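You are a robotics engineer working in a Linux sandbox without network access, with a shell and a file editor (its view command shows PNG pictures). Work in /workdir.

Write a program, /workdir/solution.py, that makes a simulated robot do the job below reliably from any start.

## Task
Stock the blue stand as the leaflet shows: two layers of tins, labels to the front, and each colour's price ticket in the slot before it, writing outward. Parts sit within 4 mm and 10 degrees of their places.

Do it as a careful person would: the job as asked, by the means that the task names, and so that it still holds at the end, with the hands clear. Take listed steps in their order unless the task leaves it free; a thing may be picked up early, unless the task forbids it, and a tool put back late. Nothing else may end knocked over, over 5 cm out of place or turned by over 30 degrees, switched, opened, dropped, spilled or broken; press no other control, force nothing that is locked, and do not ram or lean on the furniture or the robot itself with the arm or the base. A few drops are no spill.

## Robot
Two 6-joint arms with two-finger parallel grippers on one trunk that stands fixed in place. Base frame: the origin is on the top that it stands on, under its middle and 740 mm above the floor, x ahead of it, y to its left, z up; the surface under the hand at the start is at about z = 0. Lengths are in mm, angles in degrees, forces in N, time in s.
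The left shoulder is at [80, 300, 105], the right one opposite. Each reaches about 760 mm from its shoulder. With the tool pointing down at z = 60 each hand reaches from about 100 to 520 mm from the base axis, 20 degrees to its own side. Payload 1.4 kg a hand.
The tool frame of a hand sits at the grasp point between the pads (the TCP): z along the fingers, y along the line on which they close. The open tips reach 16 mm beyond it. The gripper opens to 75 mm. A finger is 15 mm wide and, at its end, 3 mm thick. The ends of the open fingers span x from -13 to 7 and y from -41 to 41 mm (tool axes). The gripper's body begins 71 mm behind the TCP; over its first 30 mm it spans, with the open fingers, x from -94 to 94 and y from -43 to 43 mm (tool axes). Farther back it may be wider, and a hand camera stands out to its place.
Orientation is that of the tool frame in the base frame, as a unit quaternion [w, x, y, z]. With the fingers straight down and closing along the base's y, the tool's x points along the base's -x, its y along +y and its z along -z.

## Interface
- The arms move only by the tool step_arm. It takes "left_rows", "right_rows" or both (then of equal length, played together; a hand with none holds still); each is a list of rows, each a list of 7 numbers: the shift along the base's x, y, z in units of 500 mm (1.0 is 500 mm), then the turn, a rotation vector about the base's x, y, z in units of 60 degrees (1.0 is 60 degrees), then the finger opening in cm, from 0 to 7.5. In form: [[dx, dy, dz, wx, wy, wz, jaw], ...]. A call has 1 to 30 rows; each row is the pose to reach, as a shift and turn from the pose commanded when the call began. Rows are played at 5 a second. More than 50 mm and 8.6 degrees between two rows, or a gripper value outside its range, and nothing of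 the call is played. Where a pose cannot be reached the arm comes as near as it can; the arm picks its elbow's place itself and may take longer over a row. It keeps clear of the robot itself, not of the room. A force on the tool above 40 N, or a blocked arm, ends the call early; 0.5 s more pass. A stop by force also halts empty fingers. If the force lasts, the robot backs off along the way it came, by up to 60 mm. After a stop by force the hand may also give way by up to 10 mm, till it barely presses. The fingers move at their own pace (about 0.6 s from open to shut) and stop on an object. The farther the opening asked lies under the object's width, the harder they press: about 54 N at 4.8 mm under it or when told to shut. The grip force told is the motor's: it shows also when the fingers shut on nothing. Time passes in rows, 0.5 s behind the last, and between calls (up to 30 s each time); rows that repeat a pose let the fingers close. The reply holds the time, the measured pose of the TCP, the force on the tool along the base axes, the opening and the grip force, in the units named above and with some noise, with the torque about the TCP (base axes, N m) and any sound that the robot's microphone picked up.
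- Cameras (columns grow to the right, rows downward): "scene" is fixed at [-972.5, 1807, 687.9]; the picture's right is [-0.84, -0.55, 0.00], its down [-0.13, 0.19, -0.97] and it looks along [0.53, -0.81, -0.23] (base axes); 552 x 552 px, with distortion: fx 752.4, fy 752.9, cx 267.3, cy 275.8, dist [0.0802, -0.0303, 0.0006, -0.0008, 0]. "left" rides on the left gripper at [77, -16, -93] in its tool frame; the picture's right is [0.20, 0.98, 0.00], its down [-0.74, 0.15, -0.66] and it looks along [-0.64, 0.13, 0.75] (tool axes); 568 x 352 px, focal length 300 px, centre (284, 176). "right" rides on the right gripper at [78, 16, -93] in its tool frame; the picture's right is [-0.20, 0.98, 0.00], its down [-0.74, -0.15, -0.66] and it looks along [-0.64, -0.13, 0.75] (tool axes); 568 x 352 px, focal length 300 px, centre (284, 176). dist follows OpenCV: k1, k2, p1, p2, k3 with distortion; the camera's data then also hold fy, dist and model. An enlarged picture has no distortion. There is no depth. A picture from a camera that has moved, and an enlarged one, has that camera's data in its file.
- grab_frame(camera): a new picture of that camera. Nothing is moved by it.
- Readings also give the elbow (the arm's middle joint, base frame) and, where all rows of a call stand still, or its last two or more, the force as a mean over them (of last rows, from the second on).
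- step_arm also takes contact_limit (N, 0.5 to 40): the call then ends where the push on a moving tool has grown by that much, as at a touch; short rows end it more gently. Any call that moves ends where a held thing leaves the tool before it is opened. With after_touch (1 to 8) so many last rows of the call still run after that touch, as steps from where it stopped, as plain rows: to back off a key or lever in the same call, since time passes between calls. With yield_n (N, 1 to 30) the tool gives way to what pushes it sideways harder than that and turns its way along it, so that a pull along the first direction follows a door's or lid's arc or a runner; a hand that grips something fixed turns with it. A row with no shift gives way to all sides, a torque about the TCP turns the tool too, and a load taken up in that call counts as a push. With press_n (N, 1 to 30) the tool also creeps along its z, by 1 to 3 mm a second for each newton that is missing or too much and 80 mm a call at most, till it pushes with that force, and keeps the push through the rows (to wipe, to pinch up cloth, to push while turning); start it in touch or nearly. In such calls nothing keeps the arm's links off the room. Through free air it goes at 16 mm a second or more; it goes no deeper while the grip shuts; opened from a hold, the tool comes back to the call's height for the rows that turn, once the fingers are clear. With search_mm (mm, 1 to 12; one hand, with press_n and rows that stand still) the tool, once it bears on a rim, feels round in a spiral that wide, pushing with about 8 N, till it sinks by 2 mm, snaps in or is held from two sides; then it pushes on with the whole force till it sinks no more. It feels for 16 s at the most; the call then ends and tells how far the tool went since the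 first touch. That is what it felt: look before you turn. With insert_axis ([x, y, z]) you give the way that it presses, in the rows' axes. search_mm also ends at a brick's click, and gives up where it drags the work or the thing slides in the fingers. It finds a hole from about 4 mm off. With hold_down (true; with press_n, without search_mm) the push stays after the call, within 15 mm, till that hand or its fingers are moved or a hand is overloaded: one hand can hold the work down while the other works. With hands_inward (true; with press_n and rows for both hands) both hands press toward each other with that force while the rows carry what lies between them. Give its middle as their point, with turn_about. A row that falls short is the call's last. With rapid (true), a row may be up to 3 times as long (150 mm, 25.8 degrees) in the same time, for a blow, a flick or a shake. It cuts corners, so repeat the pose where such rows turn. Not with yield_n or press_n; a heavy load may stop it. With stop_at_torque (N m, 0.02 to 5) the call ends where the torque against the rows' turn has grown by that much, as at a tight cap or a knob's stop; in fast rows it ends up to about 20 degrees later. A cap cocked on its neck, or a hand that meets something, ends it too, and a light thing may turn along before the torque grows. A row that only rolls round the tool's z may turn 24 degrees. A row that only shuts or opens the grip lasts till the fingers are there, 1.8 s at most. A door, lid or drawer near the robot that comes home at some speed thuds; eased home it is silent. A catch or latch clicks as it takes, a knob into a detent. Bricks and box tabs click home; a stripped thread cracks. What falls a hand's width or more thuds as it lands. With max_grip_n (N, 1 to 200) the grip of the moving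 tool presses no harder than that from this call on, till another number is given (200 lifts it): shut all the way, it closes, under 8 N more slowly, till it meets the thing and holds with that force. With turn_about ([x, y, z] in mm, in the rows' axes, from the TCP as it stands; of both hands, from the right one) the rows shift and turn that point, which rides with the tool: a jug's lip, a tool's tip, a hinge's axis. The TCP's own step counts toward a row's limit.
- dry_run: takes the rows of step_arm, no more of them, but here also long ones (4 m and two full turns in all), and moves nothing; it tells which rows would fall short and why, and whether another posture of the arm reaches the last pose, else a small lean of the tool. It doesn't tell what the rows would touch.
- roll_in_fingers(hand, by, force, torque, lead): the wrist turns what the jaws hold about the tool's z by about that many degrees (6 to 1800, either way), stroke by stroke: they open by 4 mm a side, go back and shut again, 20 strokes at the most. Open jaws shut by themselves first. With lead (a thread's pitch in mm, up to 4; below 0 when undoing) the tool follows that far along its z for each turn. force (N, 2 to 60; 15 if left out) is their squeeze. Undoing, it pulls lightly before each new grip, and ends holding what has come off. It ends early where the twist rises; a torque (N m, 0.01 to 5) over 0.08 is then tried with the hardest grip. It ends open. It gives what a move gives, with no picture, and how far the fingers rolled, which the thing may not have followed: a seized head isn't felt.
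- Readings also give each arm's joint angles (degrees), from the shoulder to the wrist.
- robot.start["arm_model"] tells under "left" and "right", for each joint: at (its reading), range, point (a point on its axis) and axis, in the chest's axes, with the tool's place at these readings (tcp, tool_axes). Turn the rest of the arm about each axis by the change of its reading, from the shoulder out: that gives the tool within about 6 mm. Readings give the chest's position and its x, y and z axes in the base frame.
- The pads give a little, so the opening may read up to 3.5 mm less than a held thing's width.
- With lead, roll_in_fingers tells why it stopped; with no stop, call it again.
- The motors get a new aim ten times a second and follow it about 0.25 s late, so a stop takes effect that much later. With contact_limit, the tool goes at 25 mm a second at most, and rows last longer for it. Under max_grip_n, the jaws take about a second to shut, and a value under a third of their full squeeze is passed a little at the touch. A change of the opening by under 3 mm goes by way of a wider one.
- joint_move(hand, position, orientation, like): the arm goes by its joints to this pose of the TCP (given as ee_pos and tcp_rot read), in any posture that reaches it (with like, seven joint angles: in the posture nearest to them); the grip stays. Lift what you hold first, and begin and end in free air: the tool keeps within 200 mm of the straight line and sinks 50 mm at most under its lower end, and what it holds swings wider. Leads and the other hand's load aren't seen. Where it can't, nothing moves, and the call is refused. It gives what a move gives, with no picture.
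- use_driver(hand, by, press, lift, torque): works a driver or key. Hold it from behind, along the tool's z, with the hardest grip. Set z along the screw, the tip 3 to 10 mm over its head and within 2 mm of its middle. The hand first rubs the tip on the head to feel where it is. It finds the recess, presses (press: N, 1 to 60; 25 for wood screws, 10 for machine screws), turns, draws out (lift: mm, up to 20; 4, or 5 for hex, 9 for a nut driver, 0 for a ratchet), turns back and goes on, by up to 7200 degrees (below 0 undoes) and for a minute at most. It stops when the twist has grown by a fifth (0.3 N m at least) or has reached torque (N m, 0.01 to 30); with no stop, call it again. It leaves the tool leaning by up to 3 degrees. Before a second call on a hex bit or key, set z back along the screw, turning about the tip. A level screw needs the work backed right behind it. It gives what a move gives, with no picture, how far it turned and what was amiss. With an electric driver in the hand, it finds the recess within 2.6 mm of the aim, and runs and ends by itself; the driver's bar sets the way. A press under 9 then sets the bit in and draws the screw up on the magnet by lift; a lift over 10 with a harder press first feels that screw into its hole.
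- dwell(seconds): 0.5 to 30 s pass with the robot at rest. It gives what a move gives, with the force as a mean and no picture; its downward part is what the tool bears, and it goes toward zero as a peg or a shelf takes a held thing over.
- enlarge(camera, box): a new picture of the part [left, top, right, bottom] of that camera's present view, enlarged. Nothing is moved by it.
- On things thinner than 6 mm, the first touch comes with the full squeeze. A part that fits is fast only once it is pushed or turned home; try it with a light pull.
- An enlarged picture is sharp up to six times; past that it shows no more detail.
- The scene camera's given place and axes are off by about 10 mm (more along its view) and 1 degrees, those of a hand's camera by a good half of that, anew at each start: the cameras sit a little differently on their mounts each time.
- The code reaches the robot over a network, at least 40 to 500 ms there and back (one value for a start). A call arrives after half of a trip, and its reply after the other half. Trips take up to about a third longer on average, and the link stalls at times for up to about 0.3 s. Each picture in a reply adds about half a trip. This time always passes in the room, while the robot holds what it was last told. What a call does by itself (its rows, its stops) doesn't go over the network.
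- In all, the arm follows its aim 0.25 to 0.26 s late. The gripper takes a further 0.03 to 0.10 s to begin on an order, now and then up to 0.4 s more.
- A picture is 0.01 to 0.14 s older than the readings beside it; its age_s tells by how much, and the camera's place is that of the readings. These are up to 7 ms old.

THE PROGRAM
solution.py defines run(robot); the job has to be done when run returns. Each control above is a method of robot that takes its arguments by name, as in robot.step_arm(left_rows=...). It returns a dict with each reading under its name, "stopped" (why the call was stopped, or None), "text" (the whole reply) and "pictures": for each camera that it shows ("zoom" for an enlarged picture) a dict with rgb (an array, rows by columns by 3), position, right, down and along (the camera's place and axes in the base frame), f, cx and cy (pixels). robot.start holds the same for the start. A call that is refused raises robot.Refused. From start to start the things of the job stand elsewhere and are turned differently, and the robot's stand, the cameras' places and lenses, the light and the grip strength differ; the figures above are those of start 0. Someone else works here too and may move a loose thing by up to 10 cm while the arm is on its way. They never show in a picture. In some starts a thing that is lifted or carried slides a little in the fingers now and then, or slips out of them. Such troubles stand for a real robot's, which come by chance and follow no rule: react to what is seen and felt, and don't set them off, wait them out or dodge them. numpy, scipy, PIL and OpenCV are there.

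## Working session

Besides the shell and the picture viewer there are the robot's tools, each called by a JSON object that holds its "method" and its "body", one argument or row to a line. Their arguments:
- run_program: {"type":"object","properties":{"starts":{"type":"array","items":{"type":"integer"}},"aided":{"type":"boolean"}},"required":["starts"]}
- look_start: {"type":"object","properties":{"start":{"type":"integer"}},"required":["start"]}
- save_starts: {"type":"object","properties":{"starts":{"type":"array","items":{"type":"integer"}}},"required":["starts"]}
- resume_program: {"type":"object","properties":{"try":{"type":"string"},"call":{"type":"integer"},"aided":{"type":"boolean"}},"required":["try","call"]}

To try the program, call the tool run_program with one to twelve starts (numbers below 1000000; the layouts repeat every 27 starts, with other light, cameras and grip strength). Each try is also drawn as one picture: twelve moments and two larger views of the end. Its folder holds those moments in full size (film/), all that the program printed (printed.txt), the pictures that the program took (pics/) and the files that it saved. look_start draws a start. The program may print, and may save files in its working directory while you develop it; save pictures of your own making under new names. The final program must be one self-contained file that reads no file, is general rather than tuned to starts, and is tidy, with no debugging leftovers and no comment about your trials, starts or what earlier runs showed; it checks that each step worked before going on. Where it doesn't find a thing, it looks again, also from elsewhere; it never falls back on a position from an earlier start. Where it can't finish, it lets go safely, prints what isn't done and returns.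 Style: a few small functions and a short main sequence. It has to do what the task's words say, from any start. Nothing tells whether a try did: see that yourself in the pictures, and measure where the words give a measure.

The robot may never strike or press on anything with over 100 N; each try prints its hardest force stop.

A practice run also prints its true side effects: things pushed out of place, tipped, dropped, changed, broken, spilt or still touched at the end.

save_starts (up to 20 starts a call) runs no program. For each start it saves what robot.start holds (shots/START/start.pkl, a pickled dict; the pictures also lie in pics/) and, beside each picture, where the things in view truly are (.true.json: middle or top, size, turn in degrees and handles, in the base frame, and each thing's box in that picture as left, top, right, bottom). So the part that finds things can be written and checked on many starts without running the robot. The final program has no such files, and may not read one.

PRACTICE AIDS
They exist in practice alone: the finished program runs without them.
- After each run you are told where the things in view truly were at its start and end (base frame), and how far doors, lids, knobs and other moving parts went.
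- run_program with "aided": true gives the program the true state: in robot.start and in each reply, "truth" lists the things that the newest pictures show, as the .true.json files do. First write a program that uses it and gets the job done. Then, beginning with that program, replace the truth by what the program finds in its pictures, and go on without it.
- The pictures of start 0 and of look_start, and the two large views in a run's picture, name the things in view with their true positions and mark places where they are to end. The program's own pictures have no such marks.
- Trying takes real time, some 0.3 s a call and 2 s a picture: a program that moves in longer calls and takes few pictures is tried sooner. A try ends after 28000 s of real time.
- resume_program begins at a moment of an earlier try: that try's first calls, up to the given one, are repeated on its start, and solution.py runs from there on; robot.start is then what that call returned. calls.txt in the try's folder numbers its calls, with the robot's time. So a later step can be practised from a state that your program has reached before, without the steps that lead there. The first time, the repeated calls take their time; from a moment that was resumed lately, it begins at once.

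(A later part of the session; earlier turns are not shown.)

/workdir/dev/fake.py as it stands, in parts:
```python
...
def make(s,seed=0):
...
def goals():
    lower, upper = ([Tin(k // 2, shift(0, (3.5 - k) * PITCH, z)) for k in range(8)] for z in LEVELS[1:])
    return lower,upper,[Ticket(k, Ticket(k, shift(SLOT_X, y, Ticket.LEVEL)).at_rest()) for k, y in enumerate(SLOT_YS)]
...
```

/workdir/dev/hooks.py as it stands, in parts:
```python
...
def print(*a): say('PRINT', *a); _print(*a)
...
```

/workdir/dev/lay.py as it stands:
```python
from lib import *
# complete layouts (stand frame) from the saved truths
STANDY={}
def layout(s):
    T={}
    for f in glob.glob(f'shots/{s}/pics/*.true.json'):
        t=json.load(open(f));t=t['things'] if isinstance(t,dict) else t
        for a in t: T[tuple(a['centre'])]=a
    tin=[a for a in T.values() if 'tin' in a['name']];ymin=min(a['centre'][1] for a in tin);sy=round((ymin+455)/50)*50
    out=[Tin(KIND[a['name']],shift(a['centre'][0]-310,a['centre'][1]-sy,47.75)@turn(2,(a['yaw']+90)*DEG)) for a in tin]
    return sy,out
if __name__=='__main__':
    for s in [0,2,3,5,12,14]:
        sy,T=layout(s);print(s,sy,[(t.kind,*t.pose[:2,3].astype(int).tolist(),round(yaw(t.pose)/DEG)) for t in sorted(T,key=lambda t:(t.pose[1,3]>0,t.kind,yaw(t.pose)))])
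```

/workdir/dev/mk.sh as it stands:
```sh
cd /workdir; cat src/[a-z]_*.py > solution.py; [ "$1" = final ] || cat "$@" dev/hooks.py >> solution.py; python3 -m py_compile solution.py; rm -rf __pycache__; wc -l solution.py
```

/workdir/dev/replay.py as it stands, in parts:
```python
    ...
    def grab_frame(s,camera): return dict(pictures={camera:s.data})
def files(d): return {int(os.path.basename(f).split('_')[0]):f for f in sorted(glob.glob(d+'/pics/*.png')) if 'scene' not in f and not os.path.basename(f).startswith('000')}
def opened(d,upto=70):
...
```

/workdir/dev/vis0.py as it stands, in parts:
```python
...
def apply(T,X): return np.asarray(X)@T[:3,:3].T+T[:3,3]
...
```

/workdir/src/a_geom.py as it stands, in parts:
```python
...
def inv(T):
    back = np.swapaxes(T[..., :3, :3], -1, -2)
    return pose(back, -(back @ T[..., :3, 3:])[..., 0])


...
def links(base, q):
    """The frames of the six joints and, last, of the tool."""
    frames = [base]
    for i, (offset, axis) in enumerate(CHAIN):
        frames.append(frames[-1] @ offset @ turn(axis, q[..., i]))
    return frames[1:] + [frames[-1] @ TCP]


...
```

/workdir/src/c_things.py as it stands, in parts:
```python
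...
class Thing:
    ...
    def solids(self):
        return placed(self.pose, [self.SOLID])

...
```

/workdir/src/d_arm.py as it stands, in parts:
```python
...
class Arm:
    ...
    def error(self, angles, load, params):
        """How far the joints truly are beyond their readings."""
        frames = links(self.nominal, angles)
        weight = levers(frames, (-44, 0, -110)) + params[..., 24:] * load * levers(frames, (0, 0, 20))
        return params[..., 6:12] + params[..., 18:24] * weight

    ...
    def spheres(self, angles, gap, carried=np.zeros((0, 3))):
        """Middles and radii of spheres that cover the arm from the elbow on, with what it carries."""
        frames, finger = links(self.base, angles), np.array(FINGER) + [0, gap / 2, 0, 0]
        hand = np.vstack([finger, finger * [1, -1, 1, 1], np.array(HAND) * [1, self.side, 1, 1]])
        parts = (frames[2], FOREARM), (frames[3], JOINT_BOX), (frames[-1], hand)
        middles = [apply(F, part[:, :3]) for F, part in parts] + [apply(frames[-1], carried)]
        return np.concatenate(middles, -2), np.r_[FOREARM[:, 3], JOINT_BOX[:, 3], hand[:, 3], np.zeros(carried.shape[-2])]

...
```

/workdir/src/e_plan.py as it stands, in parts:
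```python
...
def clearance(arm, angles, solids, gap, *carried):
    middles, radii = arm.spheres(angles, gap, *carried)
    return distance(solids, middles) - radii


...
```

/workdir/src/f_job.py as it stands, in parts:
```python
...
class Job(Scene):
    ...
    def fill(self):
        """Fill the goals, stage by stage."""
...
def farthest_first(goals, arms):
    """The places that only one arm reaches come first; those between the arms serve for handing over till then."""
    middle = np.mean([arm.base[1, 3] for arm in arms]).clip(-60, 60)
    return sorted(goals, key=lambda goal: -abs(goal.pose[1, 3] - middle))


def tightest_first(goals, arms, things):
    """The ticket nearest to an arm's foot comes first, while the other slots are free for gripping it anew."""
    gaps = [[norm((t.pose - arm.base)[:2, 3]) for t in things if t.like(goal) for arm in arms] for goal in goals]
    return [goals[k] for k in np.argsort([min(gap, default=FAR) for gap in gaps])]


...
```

```bash
cd /workdir; export OMP_NUM_THREADS=1 PYTHONPATH=$PYTHONPATH:dev; cat > dev/clear2.py <<'E'
from fake import *
import traceback
for s in map(int,sys.argv[1:]):
    job,st,sy=make(s,int(os.environ.get('SEED',0)));G=goals()
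    for arm in job.arms:
        def play(aims,arm=arm,f=arm.play,**o):
            q=aims+arm.error(aims+arm.params[6:12],arm.load,arm.params);others=[t for t in job.things if t is not getattr(job,'cur',None) and isinstance(t,Tin)]
            S=[x for t in others for x in t.solids()];c=clearance(arm,q,S,max(arm.jaw,arm.gap))
            if c.min()<4:
                i,j=np.unravel_index(c.argmin(),c.shape);m,r=arm.spheres(q[i],max(arm.jaw,arm.gap));T=links(arm.base,q[i])[-1]
                print(s,st['ops'][-1],round(c.min(),1),i,len(q),[x.name for x in traceback.extract_stack()][-6:-1],'tcp',T[:3,3].round(),'sphere',apply(inv(T),m[j:j+1])[0].round(),r[j],m[j].round(),'jaw',arm.jaw,bool(arm.held))
            f(aims,**o)
        arm.play=play
    for g in G: job.stages.append(farthest_first(g,job.arms) if g is not G[2] else tightest_first(g,job.arms,job.things));job.fill()
E
(timeout 200 python3 dev/clear2.py 9 &  timeout 200 python3 dev/clear2.py 20; wait)
```

```text
20 YR5 2.1 3 4 ['attempt', 'leave', 'insert', 'move', 'follow'] tcp [-76. -78.  53.] sphere [ -29.   52. -150.] 14.0 [-37. -94. 209.] jaw 0 True
20 YR5 2.1 0 1 ['advance', 'carry', 'attempt', 'leave', 'set_jaw'] tcp [-76. -78.  53.] sphere [ -29.   52. -150.] 14.0 [-37. -94. 209.] jaw 15 False
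9 YR5 2.0 3 4 ['attempt', 'leave', 'insert', 'move', 'follow'] tcp [-76. -78.  53.] sphere [ -28.   52. -150.] 14.0 [-38. -93. 209.] jaw 0 True
9 YR5 2.0 0 1 ['advance', 'carry', 'attempt', 'leave', 'set_jaw'] tcp [-76. -78.  53.] sphere [ -28.   52. -150.] 14.0 [-38. -93. 209.] jaw 15 False
```

```bash
cd /workdir; cat dev/slips.py | head -30; for d in runs/0{1,2}*; do n=$(grep -c -i "slipped" $d/printed.txt 2>/dev/null); [ "$n" != 0 ] && echo "$d $n $(grep -c DROP $d/say.txt 2>/dev/null)"; done | column -c 160; ls -d runs/0{1,2}* | wc -l
```

```text
from truth import *
np.set_printoptions(precision=1)
for d in sys.argv[1:]:
    L,S=opened(d);sy=standy(d);P=[e for e in L if e['e']=='play']
    for i,e in enumerate(P):
        if e['o'].get('stopped') and 'left the tool' in e['o']['stopped']:
            b=[p for p in P[:i] if p['arm']==e['arm']];g=[p for p in b if not p['load']][-1]
            print(d,e['n'],e['arm'],'gripped at',g['tool'][:3,3],'call began',b[-1]['tool'][:3,3],'ended',e['tool'][:3,3],e['o']['stopped'][:18],'/',len(e['aims']),e['o'].get('sound'),e['o']['text'][-120:].replace('\n',' '))
            before={(a['name'],tuple(a['centre'])) for n,s in S.items() if n<e['n'] for a in s['truth'] or []};seen=[]
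            for n,s in S.items():
                if e['n']<n<e['n']+45:
                    for a in s['truth'] or []:
                        c=np.array(a['centre'])
                        if not any(k==a['name'] and norm(c-p)<3 for k,p in list(before)+seen) and norm(c-[310,sy,0]-s['tool'][:3,3])>35: seen.append((a['name'],c));print('    ',n,a['name'],c-[310,sy,0],a['yaw']+90,{k:v for k,v in a.items() if k not in('name','centre','yaw','box')})
85bash: column: command not found
```

```bash
cd /workdir; for d in runs/0{1,2}*; do n=$(grep -c -i "slipped" $d/printed.txt 2>/dev/null); [ "$n" != 0 ] && echo -n "${d#runs/}:$n/$(grep -c DROP $d/say.txt 2>/dev/null)  "; done; echo; for d in runs/0{1,2}*; do [ -f $d/say.txt ] && ! grep -q DROP $d/say.txt && grep -B4 "slipped" $d/say.txt | grep -E "take|slipped" | sed "s|^|${d#runs/} |" | cut -c1-150; done
```

```text
019_start109:1/0  019_start117:1/0  019_start133:2/0  020_start189:2/1  020_start192:3/3  020_start194:3/3  020_start195:3/3  020_start198:2/2  020_start200:1/1  020_start202:1/1  020_start204:2/1  020_start207:3/3  020_start210:2/2  020_start214:3/3  021_start222:2/0  021_start235:3/0  021_start242:2/0  021_start244:4/0  024_start295:2/0  025_start300:1/  025_start307:1/  025_start318:2/  
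019_start109  468 178 take r Tin orange (-0.4 28.8 60.9 y70.5 t0.1) tilt 20 False gap 0.1
019_start109  468 178 PRINT take: it slipped out of the fingers
019_start117 1275 539 take r Tin red (-50.4 -289.3 48.1 y-22.4 t0.3) tilt 20 False gap 0.0
019_start117 1275 539 PRINT take: it slipped out of the fingers
019_start133  297  86 take r Tin green (83.9 -450.9 45.1 y-22.6 t0.7) tilt 28 True gap 52.8
019_start133  300  87 PRINT leave: it slipped out of the fingers
019_start133  986 315 take r Tin red (8.3 -325.5 49.3 y-21.3 t0.1) tilt 20 True gap 52.5
019_start133  989 316 PRINT leave: it slipped out of the fingers
021_start222  714 316 take r Tin orange (28.4 -370.0 48.9 y50.7 t0.1) tilt 20 False gap 0.2
021_start222  714 316 PRINT take: it slipped out of the fingers
021_start222  925 426 take r Tin yellow (-119.3 -456.2 47.2 y-20.5 t0.3) tilt -15 False gap 0.2
021_start222  925 426 PRINT take: it slipped out of the fingers
021_start235  681 288 take l Tin yellow (-15.5 340.2 49.7 y-4.9 t0.3) tilt 20 False gap 0.0
021_start235  681 288 PRINT take: it slipped out of the fingers
021_start235  868 382 take r Tin orange (12.8 -284.7 49.5 y33.8 t0.3) tilt 20 False gap 0.2
021_start235  868 382 PRINT take: it slipped out of the fingers
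021_start235 1011 459 take l Tin yellow (64.2 300.4 48.3 y-56.0 t0.5) tilt 20 False gap 0.0
021_start235 1011 459 PRINT take: it slipped out of the fingers
021_start242  566 230 take r Tin green (52.9 -454.9 46.0 y-21.1 t0.1) tilt 28 True gap 52.8
021_start242  573 231 PRINT leave: it slipped out of the fingers
021_start242  799 327 take l FallenTin green (2.8 111.4 42.2 y-1.3 t89.0) tilt -50 False gap 0.0
021_start242  799 327 PRINT take: it slipped out of the fingers
021_start244  216  78 take l Tin orange (8.2 425.4 48.6 y-16.3 t0.2) tilt 10 False gap 0.0
021_start244  216  78 PRINT take: it slipped out of the fingers
021_start244  770 387 take l Tin green (80.0 383.2 47.8 y57.4 t0.3) tilt 20 True gap 52.8
021_start244  773 388 PRINT leave: it slipped out of the fingers
021_start244  997 495 take l Tin yellow (82.2 301.0 46.9 y-59.9 t1.3) tilt 20 False gap 74.7
021_start244 1007 500 take l Tin yellow (80.3 308.4 47.6 y-48.7 t0.2) tilt 20 False gap 0.0
021_start244 1007 500 PRINT take: it slipped out of the fingers
021_start244 1263 648 take l Tin red (-73.9 309.5 48.7 y50.3 t0.3) tilt 28 True gap 52.8
021_start244 1266 649 PRINT leave: it slipped out of the fingers
024_start295  643 290 take l Tin yellow (-24.1 330.7 49.1 y-1.0 t0.3) tilt 10 False gap 0.0
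024_start295  643 290 PRINT take: it slipped out of the fingers
024_start295 1056 504 take l Tin yellow (-88.0 279.2 47.8 y53.7 t0.3) tilt 20 False gap 0.2
024_start295 1056 504 PRINT take: it slipped out of the fingers
```

```bash
cd /workdir; sh dev/mk.sh final; cp -r src old/src_028; cp solution.py old/solution_028_clean.py; python3 -c "print([(s,s%27) for s in (325,326,328,330,333,334,335,340,342,344,347,361)])"
```

```text
1507 solution.py
[(325, 1), (326, 2), (328, 4), (330, 6), (333, 9), (334, 10), (335, 11), (340, 16), (342, 18), (344, 20), (347, 23), (361, 10)]
```

{"method": "run_program", "body": {
  "starts": [325,326,328,330,333,334,335,340,342,344,347,361]
}}

```text
start 325: the program ran to its end; ended at 1601 s after 700 calls; force stops 0; side effects: none; picture: runs/028_start325/film.png
truly, at the start (base frame, mm): sardine tin middle [259.0, -427.0, 48.0], turned -123.0 degrees; sardine tin middle [246.0, 419.0, 48.0], turned -67.0 degrees; sardine tin middle [410.0, -506.0, 48.0], turned -110.0 degrees; sardine tin middle [389.0, 333.0, 48.0], turned -31.0 degrees; price ticket middle [154.0, -149.0, 29.0], turned -96.0 degrees; chili sardine tin middle [333.0, -383.0, 48.0], turned -111.0 degrees; chili sardine tin middle [257.0, -344.0, 48.0], turned -116.0 degrees; chili sardine tin middle [335.0, -466.0, 48.0], turned -19.0 degrees; chili sardine tin middle [241.0, 254.0, 48.0], turned -45.0 degrees; price ticket middle [176.0, 50.0, 29.0], turned -96.0 degrees; corned beef tin middle [390.0, 249.0, 48.0], turned -150.0 degrees; corned beef tin middle [261.0, -509.0, 48.0], turned -108.0 degrees; corned beef tin middle [315.0, 293.0, 48.0], turned -99.0 degrees; corned beef tin middle [395.0, 415.0, 48.0], turned -86.0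 degrees; price ticket middle [143.0, -248.0, 29.0], turned -96.0 degrees; meat loaf tin middle [405.0, -338.0, 48.0], turned -55.0 degrees
truly, at the end (base frame, mm): sardine tin middle [307.0, 143.0, 62.0], turned -91.0 degrees; sardine tin middle [311.0, 89.0, 149.0], turned -89.0 degrees; sardine tin middle [310.0, 88.0, 62.0], turned -89.0 degrees; sardine tin middle [310.0, 144.0, 149.0], turned -91.0 degrees; chili sardine tin middle [310.0, -23.0, 62.0], turned -90.0 degrees; chili sardine tin middle [310.0, -22.0, 149.0], turned -90.0 degrees; chili sardine tin middle [309.0, 32.0, 62.0], turned -90.0 degrees; chili sardine tin middle [310.0, 33.0, 149.0], turned -90.0 degrees; price ticket middle [236.0, 6.0, 31.0], turned -90.0 degrees; corned beef tin middle [310.0, -133.0, 149.0], turned -91.0 degrees; corned beef tin middle [308.0, -79.0, 62.0], turned -90.0 degrees; corned beef tin middle [309.0, -133.0, 62.0], turned -90.0 degrees; price ticket middle [237.0, -105.0, 31.0], turned -90.0 degrees; meat loaf tin middle [311.0, -190.0, 149.0], turned -90.0 degrees; meat loaf tin middle [310.0, -244.0, 62.0], turned -90.0 degrees; meat loaf tin middle [309.0, -188.0, 62.0], turned -90.0 degrees

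start 326: the program ran to its end; ended at 1420 s after 627 calls; force stops 0; side effects: none; picture: runs/028_start326/film.png
truly, at the start (base frame, mm): sardine tin middle [213.0, -512.0, 48.0], turned -129.0 degrees; sardine tin middle [240.0, 303.0, 48.0], turned -70.0 degrees; sardine tin middle [355.0, -607.0, 48.0], turned -116.0 degrees; sardine tin middle [380.0, 211.0, 48.0], turned -33.0 degrees; price ticket middle [168.0, -204.0, 29.0], turned -99.0 degrees; chili sardine tin middle [221.0, -429.0, 48.0], turned -122.0 degrees; chili sardine tin middle [285.0, -559.0, 48.0], turned -25.0 degrees; chili sardine tin middle [228.0, 138.0, 48.0], turned -47.0 degrees; price ticket middle [201.0, -8.0, 29.0], turned -99.0 degrees; corned beef tin middle [377.0, 127.0, 48.0], turned -153.0 degrees; corned beef tin middle [207.0, -594.0, 48.0], turned -115.0 degrees; corned beef tin middle [303.0, 174.0, 48.0], turned -102.0 degrees; corned beef tin middle [388.0, 293.0, 48.0], turned -88.0 degrees; price ticket middle [152.0, -303.0, 29.0], turned -99.0 degrees; meat loaf tin middle [368.0, -439.0, 48.0], turned -61.0 degrees; meat loaf tin middle [312.0, 257.0, 48.0], turned -109.0 degrees
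truly, at the end (base frame, mm): sardine tin middle [308.0, 44.0, 62.0], turned -90.0 degrees; sardine tin middle [310.0, -10.0, 149.0], turned -90.0 degrees; sardine tin middle [310.0, -12.0, 62.0], turned -90.0 degrees; sardine tin middle [309.0, 44.0, 149.0], turned -90.0 degrees; price ticket middle [237.0, 15.0, 31.0], turned -90.0 degrees; chili sardine tin middle [309.0, -66.0, 62.0], turned -90.0 degrees; chili sardine tin middle [311.0, -123.0, 149.0], turned -90.0 degrees; chili sardine tin middle [309.0, -122.0, 62.0], turned -89.0 degrees; chili sardine tin middle [310.0, -66.0, 149.0], turned -90.0 degrees; price ticket middle [237.0, -94.0, 31.0], turned -90.0 degrees; corned beef tin middle [310.0, -177.0, 149.0], turned -90.0 degrees; corned beef tin middle [309.0, -177.0, 62.0], turned -89.0 degrees; corned beef tin middle [310.0, -234.0, 149.0], turned -90.0 degrees; corned beef tin middle [310.0, -233.0, 62.0], turned -90.0 degrees; price ticket middle [236.0, -206.0, 31.0], turned -90.0 degrees; meat loaf tin middle [310.0, -289.0, 149.0], turned -89.0 degrees

start 328: the program ran to its end; ended at 1471 s after 655 calls; force stops 0; side effects: none; picture: runs/028_start328/film.png
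truly, at the start (base frame, mm): sardine tin middle [323.0, -421.0, 48.0], turned -126.0 degrees; sardine tin middle [249.0, 390.0, 48.0], turned -65.0 degrees; sardine tin middle [470.0, -507.0, 48.0], turned -112.0 degrees; sardine tin middle [395.0, 309.0, 48.0], turned -29.0 degrees; price ticket middle [161.0, -147.0, 29.0], turned -99.0 degrees; chili sardine tin middle [399.0, -380.0, 48.0], turned -113.0 degrees; chili sardine tin middle [325.0, -338.0, 48.0], turned -118.0 degrees; chili sardine tin middle [397.0, -464.0, 48.0], turned -21.0 degrees; chili sardine tin middle [249.0, 225.0, 48.0], turned -43.0 degrees; price ticket middle [191.0, 50.0, 29.0], turned -99.0 degrees; corned beef tin middle [398.0, 225.0, 48.0], turned -149.0 degrees; corned beef tin middle [322.0, -503.0, 48.0], turned -111.0 degrees; corned beef tin middle [322.0, 266.0, 48.0], turned -97.0 degrees; corned beef tin middle [397.0, 391.0, 48.0], turned -84.0 degrees; price ticket middle [146.0, -245.0, 29.0], turned -99.0 degrees; meat loaf tin middle [473.0, -339.0, 48.0], turned -57.0 degrees
truly, at the end (base frame, mm): sardine tin middle [310.0, 145.0, 62.0], turned -89.0 degrees; sardine tin middle [309.0, 88.0, 62.0], turned -90.0 degrees; sardine tin middle [310.0, 89.0, 149.0], turned -89.0 degrees; sardine tin middle [310.0, 145.0, 149.0], turned -90.0 degrees; price ticket middle [237.0, 116.0, 31.0], turned -90.0 degrees; chili sardine tin middle [310.0, -22.0, 62.0], turned -91.0 degrees; chili sardine tin middle [309.0, -22.0, 149.0], turned -91.0 degrees; chili sardine tin middle [310.0, 34.0, 62.0], turned -90.0 degrees; chili sardine tin middle [311.0, 35.0, 149.0], turned -89.0 degrees; price ticket middle [237.0, 5.0, 31.0], turned -90.0 degrees; corned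 beef tin middle [310.0, -133.0, 149.0], turned -90.0 degrees; corned beef tin middle [311.0, -76.0, 149.0], turned -89.0 degrees; corned beef tin middle [310.0, -79.0, 62.0], turned -89.0 degrees; corned beef tin middle [309.0, -133.0, 62.0], turned -90.0 degrees; price ticket middle [238.0, -107.0, 31.0], turned -90.0 degrees; meat loaf tin middle [311.0, -189.0, 149.0], turned -90.0 degrees

start 330: the program ran to its end; ended at 1631 s after 676 calls; force stops 0; side effects: none; picture: runs/028_start330/film.png
truly, at the start (base frame, mm): sardine tin middle [190.0, -523.0, 48.0], turned -124.0 degrees; sardine tin middle [186.0, 314.0, 48.0], turned -63.0 degrees; sardine tin middle [340.0, -603.0, 48.0], turned -110.0 degrees; sardine tin middle [334.0, 238.0, 48.0], turned -27.0 degrees; price ticket middle [151.0, -230.0, 29.0], turned -91.0 degrees; chili sardine tin middle [265.0, -479.0, 48.0], turned -111.0 degrees; chili sardine tin middle [189.0, -439.0, 48.0], turned -116.0 degrees; chili sardine tin middle [266.0, -563.0, 48.0], turned -19.0 degrees; chili sardine tin middle [192.0, 149.0, 48.0], turned -41.0 degrees; price ticket middle [155.0, -30.0, 29.0], turned -91.0 degrees; corned beef tin middle [341.0, 154.0, 48.0], turned -146.0 degrees; corned beef tin middle [191.0, -605.0, 48.0], turned -109.0 degrees; corned beef tin middle [263.0, 192.0, 48.0], turned -95.0 degrees; corned beef tin middle [334.0, 320.0, 48.0], turned -82.0 degrees; price ticket middle [150.0, -329.0, 29.0], turned -91.0 degrees; meat loaf tin middle [337.0, -435.0, 48.0], turned -56.0 degrees
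truly, at the end (base frame, mm): sardine tin middle [310.0, 45.0, 62.0], turned -90.0 degrees; sardine tin middle [309.0, -12.0, 149.0], turned -89.0 degrees; sardine tin middle [311.0, -12.0, 62.0], turned -90.0 degrees; sardine tin middle [309.0, 44.0, 149.0], turned -89.0 degrees; price ticket middle [237.0, 17.0, 31.0], turned -90.0 degrees; chili sardine tin middle [309.0, -67.0, 62.0], turned -89.0 degrees; chili sardine tin middle [311.0, -123.0, 149.0], turned -90.0 degrees; chili sardine tin middle [310.0, -122.0, 62.0], turned -90.0 degrees; chili sardine tin middle [310.0, -66.0, 149.0], turned -89.0 degrees; price ticket middle [236.0, -94.0, 31.0], turned -90.0 degrees; corned beef tin middle [310.0, -235.0, 149.0], turned -90.0 degrees; corned beef tin middle [310.0, -177.0, 149.0], turned -90.0 degrees; corned beef tin middle [308.0, -178.0, 62.0], turned -89.0 degrees; corned beef tin middle [311.0, -232.0, 62.0], turned -90.0 degrees; price ticket middle [238.0, -206.0, 31.0], turned -90.0 degrees; meat loaf tin middle [311.0, -344.0, 149.0], turned -90.0 degrees

start 333: the program ran to its end; ended at 1303 s after 642 calls; force stops 0; side effects: none; picture: runs/028_start333/film.png
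truly, at the start (base frame, mm): sardine tin middle [265.0, -522.0, 48.0], turned -121.0 degrees; sardine tin middle [297.0, 314.0, 48.0], turned -78.0 degrees; sardine tin middle [419.0, -594.0, 48.0], turned -107.0 degrees; sardine tin middle [422.0, 203.0, 48.0], turned -41.0 degrees; price ticket middle [150.0, -236.0, 29.0], turned -90.0 degrees; chili sardine tin middle [338.0, -475.0, 48.0], turned -109.0 degrees; chili sardine tin middle [260.0, -439.0, 48.0], turned -113.0 degrees; chili sardine tin middle [343.0, -558.0, 48.0], turned -17.0 degrees; chili sardine tin middle [262.0, 152.0, 48.0], turned -55.0 degrees; price ticket middle [149.0, -37.0, 29.0], turned -90.0 degrees; corned beef tin middle [408.0, 121.0, 48.0], turned -161.0 degrees; corned beef tin middle [271.0, -604.0, 48.0], turned -106.0 degrees; corned beef tin middle [342.0, 177.0, 48.0], turned -109.0 degrees; corned beef tin middle [442.0, 283.0, 48.0], turned -96.0 degrees; price ticket middle [150.0, -336.0, 29.0], turned -90.0 degrees; meat loaf tin middle [407.0, -427.0, 48.0], turned -53.0 degrees
truly, at the end (base frame, mm): sardine tin middle [309.0, 46.0, 62.0], turned -89.0 degrees; sardine tin middle [310.0, -11.0, 149.0], turned -90.0 degrees; sardine tin middle [309.0, -10.0, 62.0], turned -90.0 degrees; sardine tin middle [311.0, 44.0, 149.0], turned -90.0 degrees; chili sardine tin middle [310.0, -68.0, 62.0], turned -90.0 degrees; chili sardine tin middle [310.0, -123.0, 149.0], turned -91.0 degrees; chili sardine tin middle [310.0, -68.0, 149.0], turned -90.0 degrees; corned beef tin middle [310.0, -232.0, 149.0], turned -90.0 degrees; corned beef tin middle [309.0, -178.0, 149.0], turned -90.0 degrees; meat loaf tin middle [310.0, -290.0, 149.0], turned -90.0 degrees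; meat loaf tin middle [310.0, -342.0, 62.0], turned -90.0 degrees; meat loaf tin middle [310.0, -344.0, 149.0], turned -90.0 degrees; caddy handle middle [195.0, 415.0, 77.0], turned -90.0 degrees; tin display leaflet middle [549.0, -150.0, 213.0], turned -90.0 degrees

start 334: the program ran to its end; ended at 1257 s after 627 calls; force stops 0; side effects: none; picture: runs/028_start334/film.png
truly, at the start (base frame, mm): sardine tin middle [180.0, -411.0, 48.0], turned -129.0 degrees; sardine tin middle [232.0, 397.0, 48.0], turned -64.0 degrees; sardine tin middle [322.0, -506.0, 48.0], turned -116.0 degrees; sardine tin middle [380.0, 320.0, 48.0], turned -27.0 degrees; price ticket middle [155.0, -112.0, 29.0], turned -94.0 degrees; chili sardine tin middle [259.0, -375.0, 48.0], turned -117.0 degrees; chili sardine tin middle [188.0, -329.0, 48.0], turned -122.0 degrees; chili sardine tin middle [252.0, -458.0, 48.0], turned -25.0 degrees; chili sardine tin middle [237.0, 232.0, 48.0], turned -41.0 degrees; price ticket middle [170.0, 86.0, 29.0], turned -94.0 degrees; corned beef tin middle [386.0, 236.0, 48.0], turned -147.0 degrees; corned beef tin middle [308.0, 275.0, 48.0], turned -96.0 degrees; corned beef tin middle [381.0, 402.0, 48.0], turned -82.0 degrees; price ticket middle [147.0, -211.0, 29.0], turned -94.0 degrees; meat loaf tin middle [335.0, -338.0, 48.0], turned -61.0 degrees; meat loaf tin middle [308.0, 359.0, 48.0], turned -103.0 degrees
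truly, at the end (base frame, mm): sardine tin middle [311.0, 144.0, 62.0], turned -90.0 degrees; sardine tin middle [310.0, 89.0, 62.0], turned -89.0 degrees; sardine tin middle [310.0, 89.0, 149.0], turned -89.0 degrees; sardine tin middle [310.0, 145.0, 149.0], turned -90.0 degrees; price ticket middle [237.0, 117.0, 31.0], turned -90.0 degrees; chili sardine tin middle [311.0, 34.0, 62.0], turned -90.0 degrees; chili sardine tin middle [309.0, -23.0, 149.0], turned -91.0 degrees; chili sardine tin middle [310.0, -22.0, 62.0], turned -90.0 degrees; chili sardine tin middle [309.0, 34.0, 149.0], turned -90.0 degrees; price ticket middle [237.0, 6.0, 31.0], turned -90.0 degrees; corned beef tin middle [310.0, -133.0, 149.0], turned -90.0 degrees; corned beef tin middle [309.0, -78.0, 149.0], turned -89.0 degrees; corned beef tin middle [310.0, -78.0, 62.0], turned -89.0 degrees; corned beef tin middle [309.0, -132.0, 62.0], turned -89.0 degrees; price ticket middle [237.0, -106.0, 31.0], turned -90.0 degrees; meat loaf tin middle [310.0, -189.0, 149.0], turned -90.0 degrees
take: it slipped out of the fingers

start 335: the program ran to its end; ended at 1495 s after 643 calls; force stops 0; side effects: none; picture: runs/028_start335/film.png
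truly, at the start (base frame, mm): sardine tin middle [213.0, -421.0, 48.0], turned -125.0 degrees; sardine tin middle [260.0, 420.0, 48.0], turned -65.0 degrees; sardine tin middle [362.0, -504.0, 48.0], turned -111.0 degrees; sardine tin middle [407.0, 341.0, 48.0], turned -28.0 degrees; price ticket middle [155.0, -49.0, 29.0], turned -80.0 degrees; chili sardine tin middle [289.0, -379.0, 48.0], turned -112.0 degrees; chili sardine tin middle [214.0, -338.0, 48.0], turned -117.0 degrees; chili sardine tin middle [288.0, -463.0, 48.0], turned -20.0 degrees; chili sardine tin middle [263.0, 254.0, 48.0], turned -42.0 degrees; price ticket middle [122.0, 148.0, 29.0], turned -80.0 degrees; corned beef tin middle [411.0, 257.0, 48.0], turned -148.0 degrees; corned beef tin middle [334.0, 297.0, 48.0], turned -96.0 degrees; corned beef tin middle [408.0, 423.0, 48.0], turned -83.0 degrees; price ticket middle [172.0, -147.0, 29.0], turned -80.0 degrees; meat loaf tin middle [362.0, -336.0, 48.0], turned -57.0 degrees; meat loaf tin middle [335.0, 380.0, 48.0], turned -104.0 degrees
truly, at the end (base frame, mm): sardine tin middle [309.0, 144.0, 62.0], turned -91.0 degrees; sardine tin middle [310.0, 88.0, 62.0], turned -89.0 degrees; sardine tin middle [311.0, 90.0, 149.0], turned -89.0 degrees; sardine tin middle [309.0, 144.0, 149.0], turned -90.0 degrees; price ticket middle [237.0, 117.0, 31.0], turned -90.0 degrees; chili sardine tin middle [310.0, 33.0, 62.0], turned -90.0 degrees; chili sardine tin middle [309.0, -21.0, 62.0], turned -91.0 degrees; chili sardine tin middle [309.0, -22.0, 149.0], turned -90.0 degrees; chili sardine tin middle [311.0, 33.0, 149.0], turned -89.0 degrees; price ticket middle [237.0, 5.0, 31.0], turned -90.0 degrees; corned beef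 tin middle [310.0, -133.0, 149.0], turned -90.0 degrees; corned beef tin middle [310.0, -77.0, 149.0], turned -90.0 degrees; corned beef tin middle [310.0, -78.0, 62.0], turned -89.0 degrees; corned beef tin middle [310.0, -134.0, 62.0], turned -90.0 degrees; price ticket middle [236.0, -106.0, 31.0], turned -90.0 degrees; meat loaf tin middle [311.0, -245.0, 62.0], turned -90.0 degrees

start 340: the program ran to its end; ended at 1472 s after 698 calls; force stops 0; side effects: none; picture: runs/028_start340/film.png
truly, at the start (base frame, mm): sardine tin middle [265.0, -521.0, 48.0], turned -119.0 degrees; sardine tin middle [218.0, 293.0, 48.0], turned -57.0 degrees; sardine tin middle [421.0, -590.0, 48.0], turned -106.0 degrees; sardine tin middle [374.0, 234.0, 48.0], turned -21.0 degrees; price ticket middle [165.0, -211.0, 29.0], turned -95.0 degrees; chili sardine tin middle [337.0, -472.0, 48.0], turned -107.0 degrees; chili sardine tin middle [259.0, -439.0, 48.0], turned -112.0 degrees; chili sardine tin middle [344.0, -556.0, 48.0], turned -15.0 degrees; chili sardine tin middle [243.0, 129.0, 48.0], turned -34.0 degrees; price ticket middle [181.0, -12.0, 29.0], turned -95.0 degrees; corned beef tin middle [390.0, 152.0, 48.0], turned -140.0 degrees; corned beef tin middle [273.0, -603.0, 48.0], turned -105.0 degrees; corned beef tin middle [308.0, 181.0, 48.0], turned -89.0 degrees; corned beef tin middle [365.0, 315.0, 48.0], turned -75.0 degrees; price ticket middle [156.0, -310.0, 29.0], turned -95.0 degrees; meat loaf tin middle [406.0, -423.0, 48.0], turned -51.0 degrees
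truly, at the end (base frame, mm): sardine tin middle [310.0, 44.0, 62.0], turned -90.0 degrees; sardine tin middle [310.0, -11.0, 149.0], turned -89.0 degrees; sardine tin middle [310.0, -11.0, 62.0], turned -89.0 degrees; sardine tin middle [310.0, 45.0, 149.0], turned -90.0 degrees; price ticket middle [236.0, 15.0, 31.0], turned -90.0 degrees; chili sardine tin middle [309.0, -67.0, 62.0], turned -91.0 degrees; chili sardine tin middle [310.0, -123.0, 149.0], turned -90.0 degrees; chili sardine tin middle [309.0, -122.0, 62.0], turned -90.0 degrees; chili sardine tin middle [311.0, -66.0, 149.0], turned -89.0 degrees; price ticket middle [236.0, -94.0, 31.0], turned -90.0 degrees; corned beef tin middle [310.0, -233.0, 149.0], turned -90.0 degrees; corned beef tin middle [310.0, -177.0, 149.0], turned -90.0 degrees; corned beef tin middle [308.0, -178.0, 62.0], turned -90.0 degrees; corned beef tin middle [311.0, -233.0, 62.0], turned -90.0 degrees; price ticket middle [236.0, -205.0, 31.0], turned -90.0 degrees; meat loaf tin middle [311.0, -289.0, 149.0], turned -92.0 degrees

start 342: the program ran to its end; ended at 1362 s after 662 calls; force stops 0; side effects: none; picture: runs/028_start342/film.png
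truly, at the start (base frame, mm): sardine tin middle [213.0, -471.0, 48.0], turned -125.0 degrees; sardine tin middle [344.0, 360.0, 48.0], turned -76.0 degrees; sardine tin middle [362.0, -554.0, 48.0], turned -111.0 degrees; sardine tin middle [473.0, 254.0, 48.0], turned -39.0 degrees; price ticket middle [169.0, -150.0, 29.0], turned -94.0 degrees; chili sardine tin middle [289.0, -429.0, 48.0], turned -112.0 degrees; chili sardine tin middle [214.0, -388.0, 48.0], turned -117.0 degrees; chili sardine tin middle [288.0, -513.0, 48.0], turned -20.0 degrees; chili sardine tin middle [316.0, 197.0, 48.0], turned -53.0 degrees; price ticket middle [182.0, 49.0, 29.0], turned -94.0 degrees; corned beef tin middle [462.0, 171.0, 48.0], turned -159.0 degrees; corned beef tin middle [213.0, -553.0, 48.0], turned -110.0 degrees; corned beef tin middle [394.0, 225.0, 48.0], turned -107.0 degrees; corned beef tin middle [490.0, 335.0, 48.0], turned -94.0 degrees; price ticket middle [162.0, -249.0, 29.0], turned -94.0 degrees; meat loaf tin middle [362.0, -386.0, 48.0], turned -57.0 degrees
truly, at the end (base frame, mm): sardine tin middle [308.0, 96.0, 62.0], turned -89.0 degrees; sardine tin middle [310.0, 39.0, 149.0], turned -90.0 degrees; sardine tin middle [310.0, 39.0, 62.0], turned -89.0 degrees; sardine tin middle [309.0, 94.0, 149.0], turned -91.0 degrees; price ticket middle [236.0, 66.0, 31.0], turned -90.0 degrees; chili sardine tin middle [309.0, -16.0, 62.0], turned -90.0 degrees; chili sardine tin middle [310.0, -73.0, 149.0], turned -90.0 degrees; chili sardine tin middle [310.0, -72.0, 62.0], turned -90.0 degrees; chili sardine tin middle [310.0, -18.0, 149.0], turned -90.0 degrees; price ticket middle [237.0, -44.0, 31.0], turned -90.0 degrees; corned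 beef tin middle [310.0, -183.0, 149.0], turned -90.0 degrees; corned beef tin middle [311.0, -129.0, 149.0], turned -90.0 degrees; corned beef tin middle [309.0, -128.0, 62.0], turned -90.0 degrees; corned beef tin middle [309.0, -183.0, 62.0], turned -89.0 degrees; price ticket middle [236.0, -155.0, 31.0], turned -90.0 degrees; meat loaf tin middle [311.0, -295.0, 149.0], turned -90.0 degrees

start 344: the program ran to its end; ended at 1494 s after 707 calls; force stops 0; side effects: none; picture: runs/028_start344/film.png
truly, at the start (base frame, mm): sardine tin middle [199.0, -518.0, 48.0], turned -127.0 degrees; sardine tin middle [238.0, 299.0, 48.0], turned -59.0 degrees; sardine tin middle [345.0, -606.0, 48.0], turned -113.0 degrees; sardine tin middle [392.0, 234.0, 48.0], turned -23.0 degrees; price ticket middle [182.0, -224.0, 29.0], turned -84.0 degrees; chili sardine tin middle [276.0, -478.0, 48.0], turned -115.0 degrees; chili sardine tin middle [203.0, -435.0, 48.0], turned -119.0 degrees; chili sardine tin middle [273.0, -562.0, 48.0], turned -23.0 degrees; chili sardine tin middle [257.0, 135.0, 48.0], turned -37.0 degrees; price ticket middle [161.0, -26.0, 29.0], turned -84.0 degrees; corned beef tin middle [404.0, 151.0, 48.0], turned -142.0 degrees; corned beef tin middle [196.0, -600.0, 48.0], turned -112.0 degrees; corned beef tin middle [324.0, 184.0, 48.0], turned -91.0 degrees; corned beef tin middle [386.0, 316.0, 48.0], turned -78.0 degrees; price ticket middle [192.0, -323.0, 29.0], turned -84.0 degrees; meat loaf tin middle [351.0, -438.0, 48.0], turned -59.0 degrees
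truly, at the end (base frame, mm): sardine tin middle [309.0, 45.0, 62.0], turned -89.0 degrees; sardine tin middle [311.0, -11.0, 62.0], turned -90.0 degrees; sardine tin middle [311.0, -11.0, 149.0], turned -90.0 degrees; sardine tin middle [308.0, 45.0, 149.0], turned -90.0 degrees; price ticket middle [237.0, 18.0, 31.0], turned -90.0 degrees; chili sardine tin middle [308.0, -66.0, 62.0], turned -89.0 degrees; chili sardine tin middle [310.0, -122.0, 149.0], turned -90.0 degrees; chili sardine tin middle [310.0, -123.0, 62.0], turned -90.0 degrees; chili sardine tin middle [310.0, -67.0, 149.0], turned -90.0 degrees; price ticket middle [237.0, -93.0, 31.0], turned -90.0 degrees; corned beef tin middle [310.0, -232.0, 149.0], turned -90.0 degrees; corned beef tin middle [311.0, -177.0, 149.0], turned -90.0 degrees; corned beef tin middle [310.0, -177.0, 62.0], turned -90.0 degrees; corned beef tin middle [311.0, -233.0, 62.0], turned -90.0 degrees; price ticket middle [236.0, -204.0, 31.0], turned -90.0 degrees; meat loaf tin middle [310.0, -343.0, 149.0], turned -90.0 degrees

start 347: the program ran to its end; ended at 1355 s after 701 calls; force stops 0; side effects: none; picture: runs/028_start347/film.png
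truly, at the start (base frame, mm): sardine tin middle [307.0, 360.0, 48.0], turned -65.0 degrees; sardine tin middle [320.0, -547.0, 48.0], turned -109.0 degrees; sardine tin middle [453.0, 279.0, 48.0], turned -29.0 degrees; price ticket middle [149.0, -161.0, 29.0], turned -94.0 degrees; chili sardine tin middle [241.0, -425.0, 48.0], turned -110.0 degrees; chili sardine tin middle [164.0, -388.0, 48.0], turned -115.0 degrees; chili sardine tin middle [308.0, 194.0, 48.0], turned -43.0 degrees; price ticket middle [163.0, 38.0, 29.0], turned -94.0 degrees; corned beef tin middle [456.0, 195.0, 48.0], turned -148.0 degrees; corned beef tin middle [171.0, -553.0, 48.0], turned -107.0 degrees; corned beef tin middle [380.0, 236.0, 48.0], turned -97.0 degrees; corned beef tin middle [455.0, 361.0, 48.0], turned -84.0 degrees; meat loaf tin middle [312.0, -379.0, 48.0], turned -54.0 degrees; meat loaf tin middle [382.0, 319.0, 48.0], turned -104.0 degrees; meat loaf tin middle [307.0, 279.0, 48.0], turned -74.0 degrees; meat loaf tin middle [316.0, -463.0, 48.0], turned -37.0 degrees
truly, at the end (base frame, mm): sardine tin middle [310.0, 95.0, 62.0], turned -89.0 degrees; sardine tin middle [310.0, 39.0, 149.0], turned -90.0 degrees; sardine tin middle [310.0, 39.0, 62.0], turned -89.0 degrees; sardine tin middle [310.0, 95.0, 149.0], turned -91.0 degrees; price ticket middle [237.0, 67.0, 31.0], turned -90.0 degrees; chili sardine tin middle [310.0, -72.0, 62.0], turned -90.0 degrees; chili sardine tin middle [309.0, -72.0, 149.0], turned -90.0 degrees; chili sardine tin middle [309.0, -16.0, 62.0], turned -91.0 degrees; chili sardine tin middle [311.0, -17.0, 149.0], turned -89.0 degrees; price ticket middle [237.0, -44.0, 31.0], turned -90.0 degrees; corned beef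 tin middle [311.0, -185.0, 149.0], turned -90.0 degrees; corned beef tin middle [310.0, -129.0, 149.0], turned -90.0 degrees; corned beef tin middle [310.0, -129.0, 62.0], turned -89.0 degrees; corned beef tin middle [310.0, -182.0, 62.0], turned -91.0 degrees; price ticket middle [236.0, -155.0, 31.0], turned -90.0 degrees; meat loaf tin middle [310.0, -294.0, 149.0], turned -90.0 degrees

start 361: the program ran to its end; ended at 1409 s after 674 calls; force stops 0; side effects: none; picture: runs/028_start361/film.png
truly, at the start (base frame, mm): sardine tin middle [180.0, -411.0, 48.0], turned -129.0 degrees; sardine tin middle [232.0, 397.0, 48.0], turned -64.0 degrees; sardine tin middle [322.0, -506.0, 48.0], turned -116.0 degrees; sardine tin middle [380.0, 320.0, 48.0], turned -27.0 degrees; price ticket middle [155.0, -112.0, 29.0], turned -94.0 degrees; chili sardine tin middle [259.0, -375.0, 48.0], turned -117.0 degrees; chili sardine tin middle [252.0, -458.0, 48.0], turned -25.0 degrees; chili sardine tin middle [237.0, 232.0, 48.0], turned -41.0 degrees; price ticket middle [170.0, 86.0, 29.0], turned -94.0 degrees; corned beef tin middle [386.0, 236.0, 48.0], turned -147.0 degrees; corned beef tin middle [174.0, -493.0, 48.0], turned -115.0 degrees; corned beef tin middle [308.0, 275.0, 48.0], turned -96.0 degrees; corned beef tin middle [381.0, 402.0, 48.0], turned -82.0 degrees; price ticket middle [147.0, -211.0, 29.0], turned -94.0 degrees; meat loaf tin middle [335.0, -338.0, 48.0], turned -61.0 degrees; meat loaf tin middle [308.0, 359.0, 48.0], turned -103.0 degrees
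truly, at the end (base frame, mm): sardine tin middle [310.0, 143.0, 62.0], turned -90.0 degrees; sardine tin middle [310.0, 88.0, 62.0], turned -90.0 degrees; sardine tin middle [311.0, 89.0, 149.0], turned -89.0 degrees; sardine tin middle [310.0, 144.0, 149.0], turned -90.0 degrees; price ticket middle [236.0, 117.0, 31.0], turned -90.0 degrees; chili sardine tin middle [310.0, 33.0, 62.0], turned -90.0 degrees; chili sardine tin middle [311.0, -22.0, 149.0], turned -90.0 degrees; chili sardine tin middle [310.0, -22.0, 62.0], turned -90.0 degrees; chili sardine tin middle [310.0, 33.0, 149.0], turned -89.0 degrees; price ticket middle [237.0, 5.0, 31.0], turned -90.0 degrees; corned beef tin middle [310.0, -132.0, 149.0], turned -90.0 degrees; corned beef tin middle [310.0, -78.0, 149.0], turned -89.0 degrees; corned beef tin middle [310.0, -77.0, 62.0], turned -89.0 degrees; corned beef tin middle [310.0, -133.0, 62.0], turned -90.0 degrees; price ticket middle [237.0, -107.0, 31.0], turned -90.0 degrees; meat loaf tin middle [309.0, -244.0, 149.0], turned -90.0 degrees
```

```bash
cd /workdir; ls runs/028_start325/film; python3 -c "
from PIL import Image
import glob
print(Image.open('runs/028_start325/film.png').size)
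for f in sorted(glob.glob('runs/028_start325/film/*.png'))[-3:]: print(f,Image.open(f).size)"; for d in runs/028*; do echo "$d: $(cat $d/printed.txt | tr '\n' '|')"; done
```

```text
00_0s.png
01_46s.png
02_98s.png
03_155s.png
04_259s.png
05_363s.png
06_563s.png
07_778s.png
08_964s.png
09_1128s.png
10_1393s.png
11_1601s.png
(1280, 1000)
runs/028_start325/film/09_1128s.png (640, 400)
runs/028_start325/film/10_1393s.png (640, 400)
runs/028_start325/film/11_1601s.png (640, 400)
runs/028_start325: 
runs/028_start326: 
runs/028_start328: 
runs/028_start330: 
runs/028_start333: 
runs/028_start334: take: it slipped out of the fingers|
runs/028_start335: 
runs/028_start340: 
runs/028_start342: 
runs/028_start344: 
runs/028_start347: 
runs/028_start361: 
```

View /workdir/runs/028_start333/film.png

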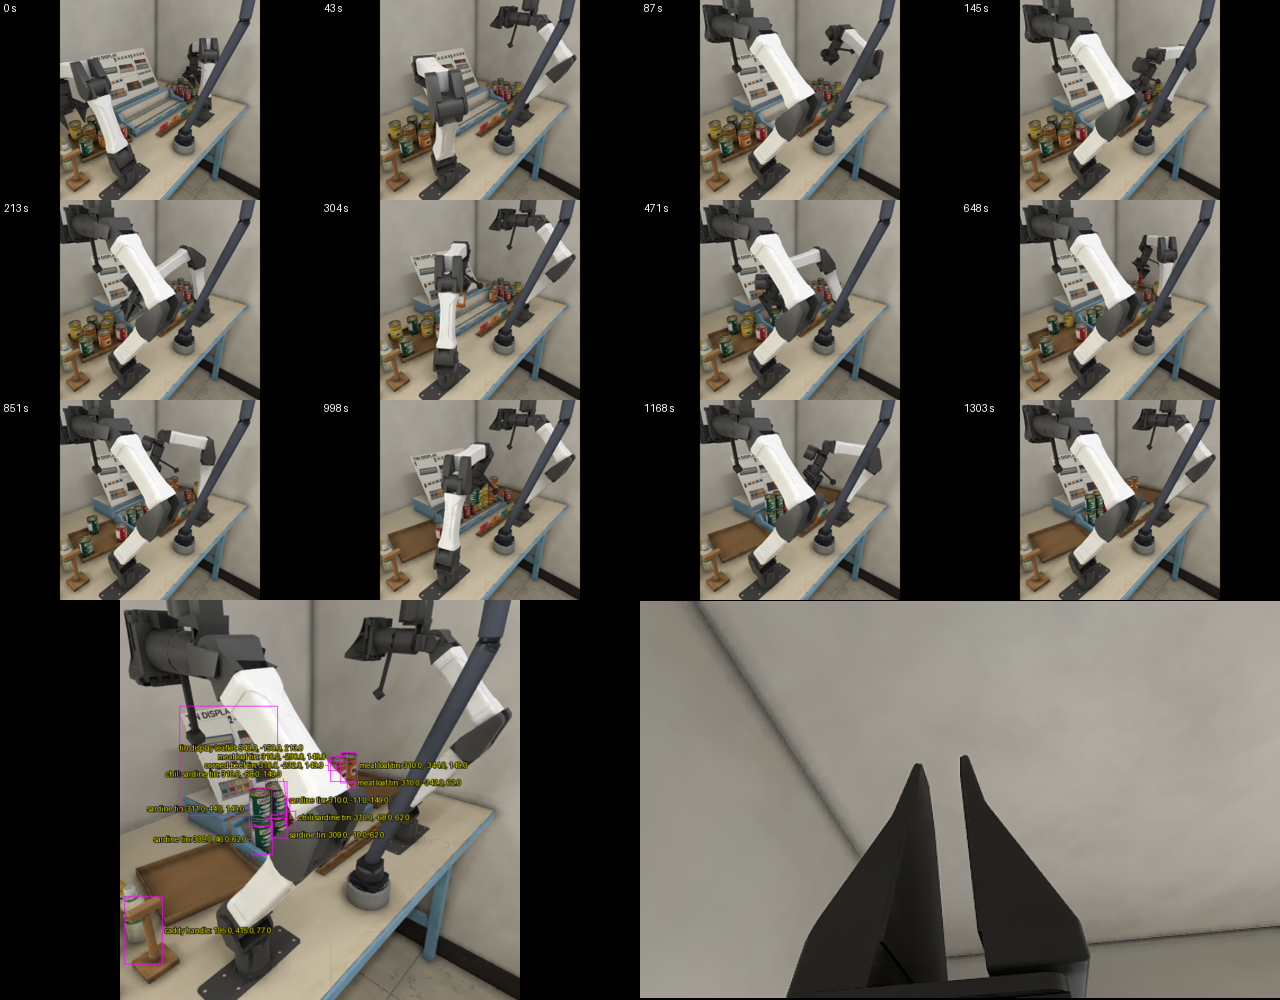

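```bash
cd /workdir; cat > dev/ends.py <<'E'
# the last pictures of each try: python3 dev/ends.py out.png k dirs...
import sys,glob,os,cv2,numpy as np
out,k=sys.argv[1],int(sys.argv[2]);rows=[]
for d in sys.argv[3:]:
    fs=sorted(glob.glob(d+'/pics/*.png'),key=lambda f:int(os.path.basename(f).split('_')[0]))[-k:]
    ims=[cv2.resize(cv2.imread(f),(400,248),interpolation=cv2.INTER_AREA) for f in fs]
    cv2.putText(ims[0],d.split('start')[-1],(4,20),0,.7,(255,255,255),2);rows.append(np.hstack(ims))
cv2.imwrite(out,np.vstack(rows))
E
D=$(ls -d runs/028*); python3 dev/ends.py dev/a.png 5 $(echo $D | cut -d' ' -f1-6); python3 dev/ends.py dev/b.png 5 $(echo $D | cut -d' ' -f7-12)
```

```text
(no output)
```

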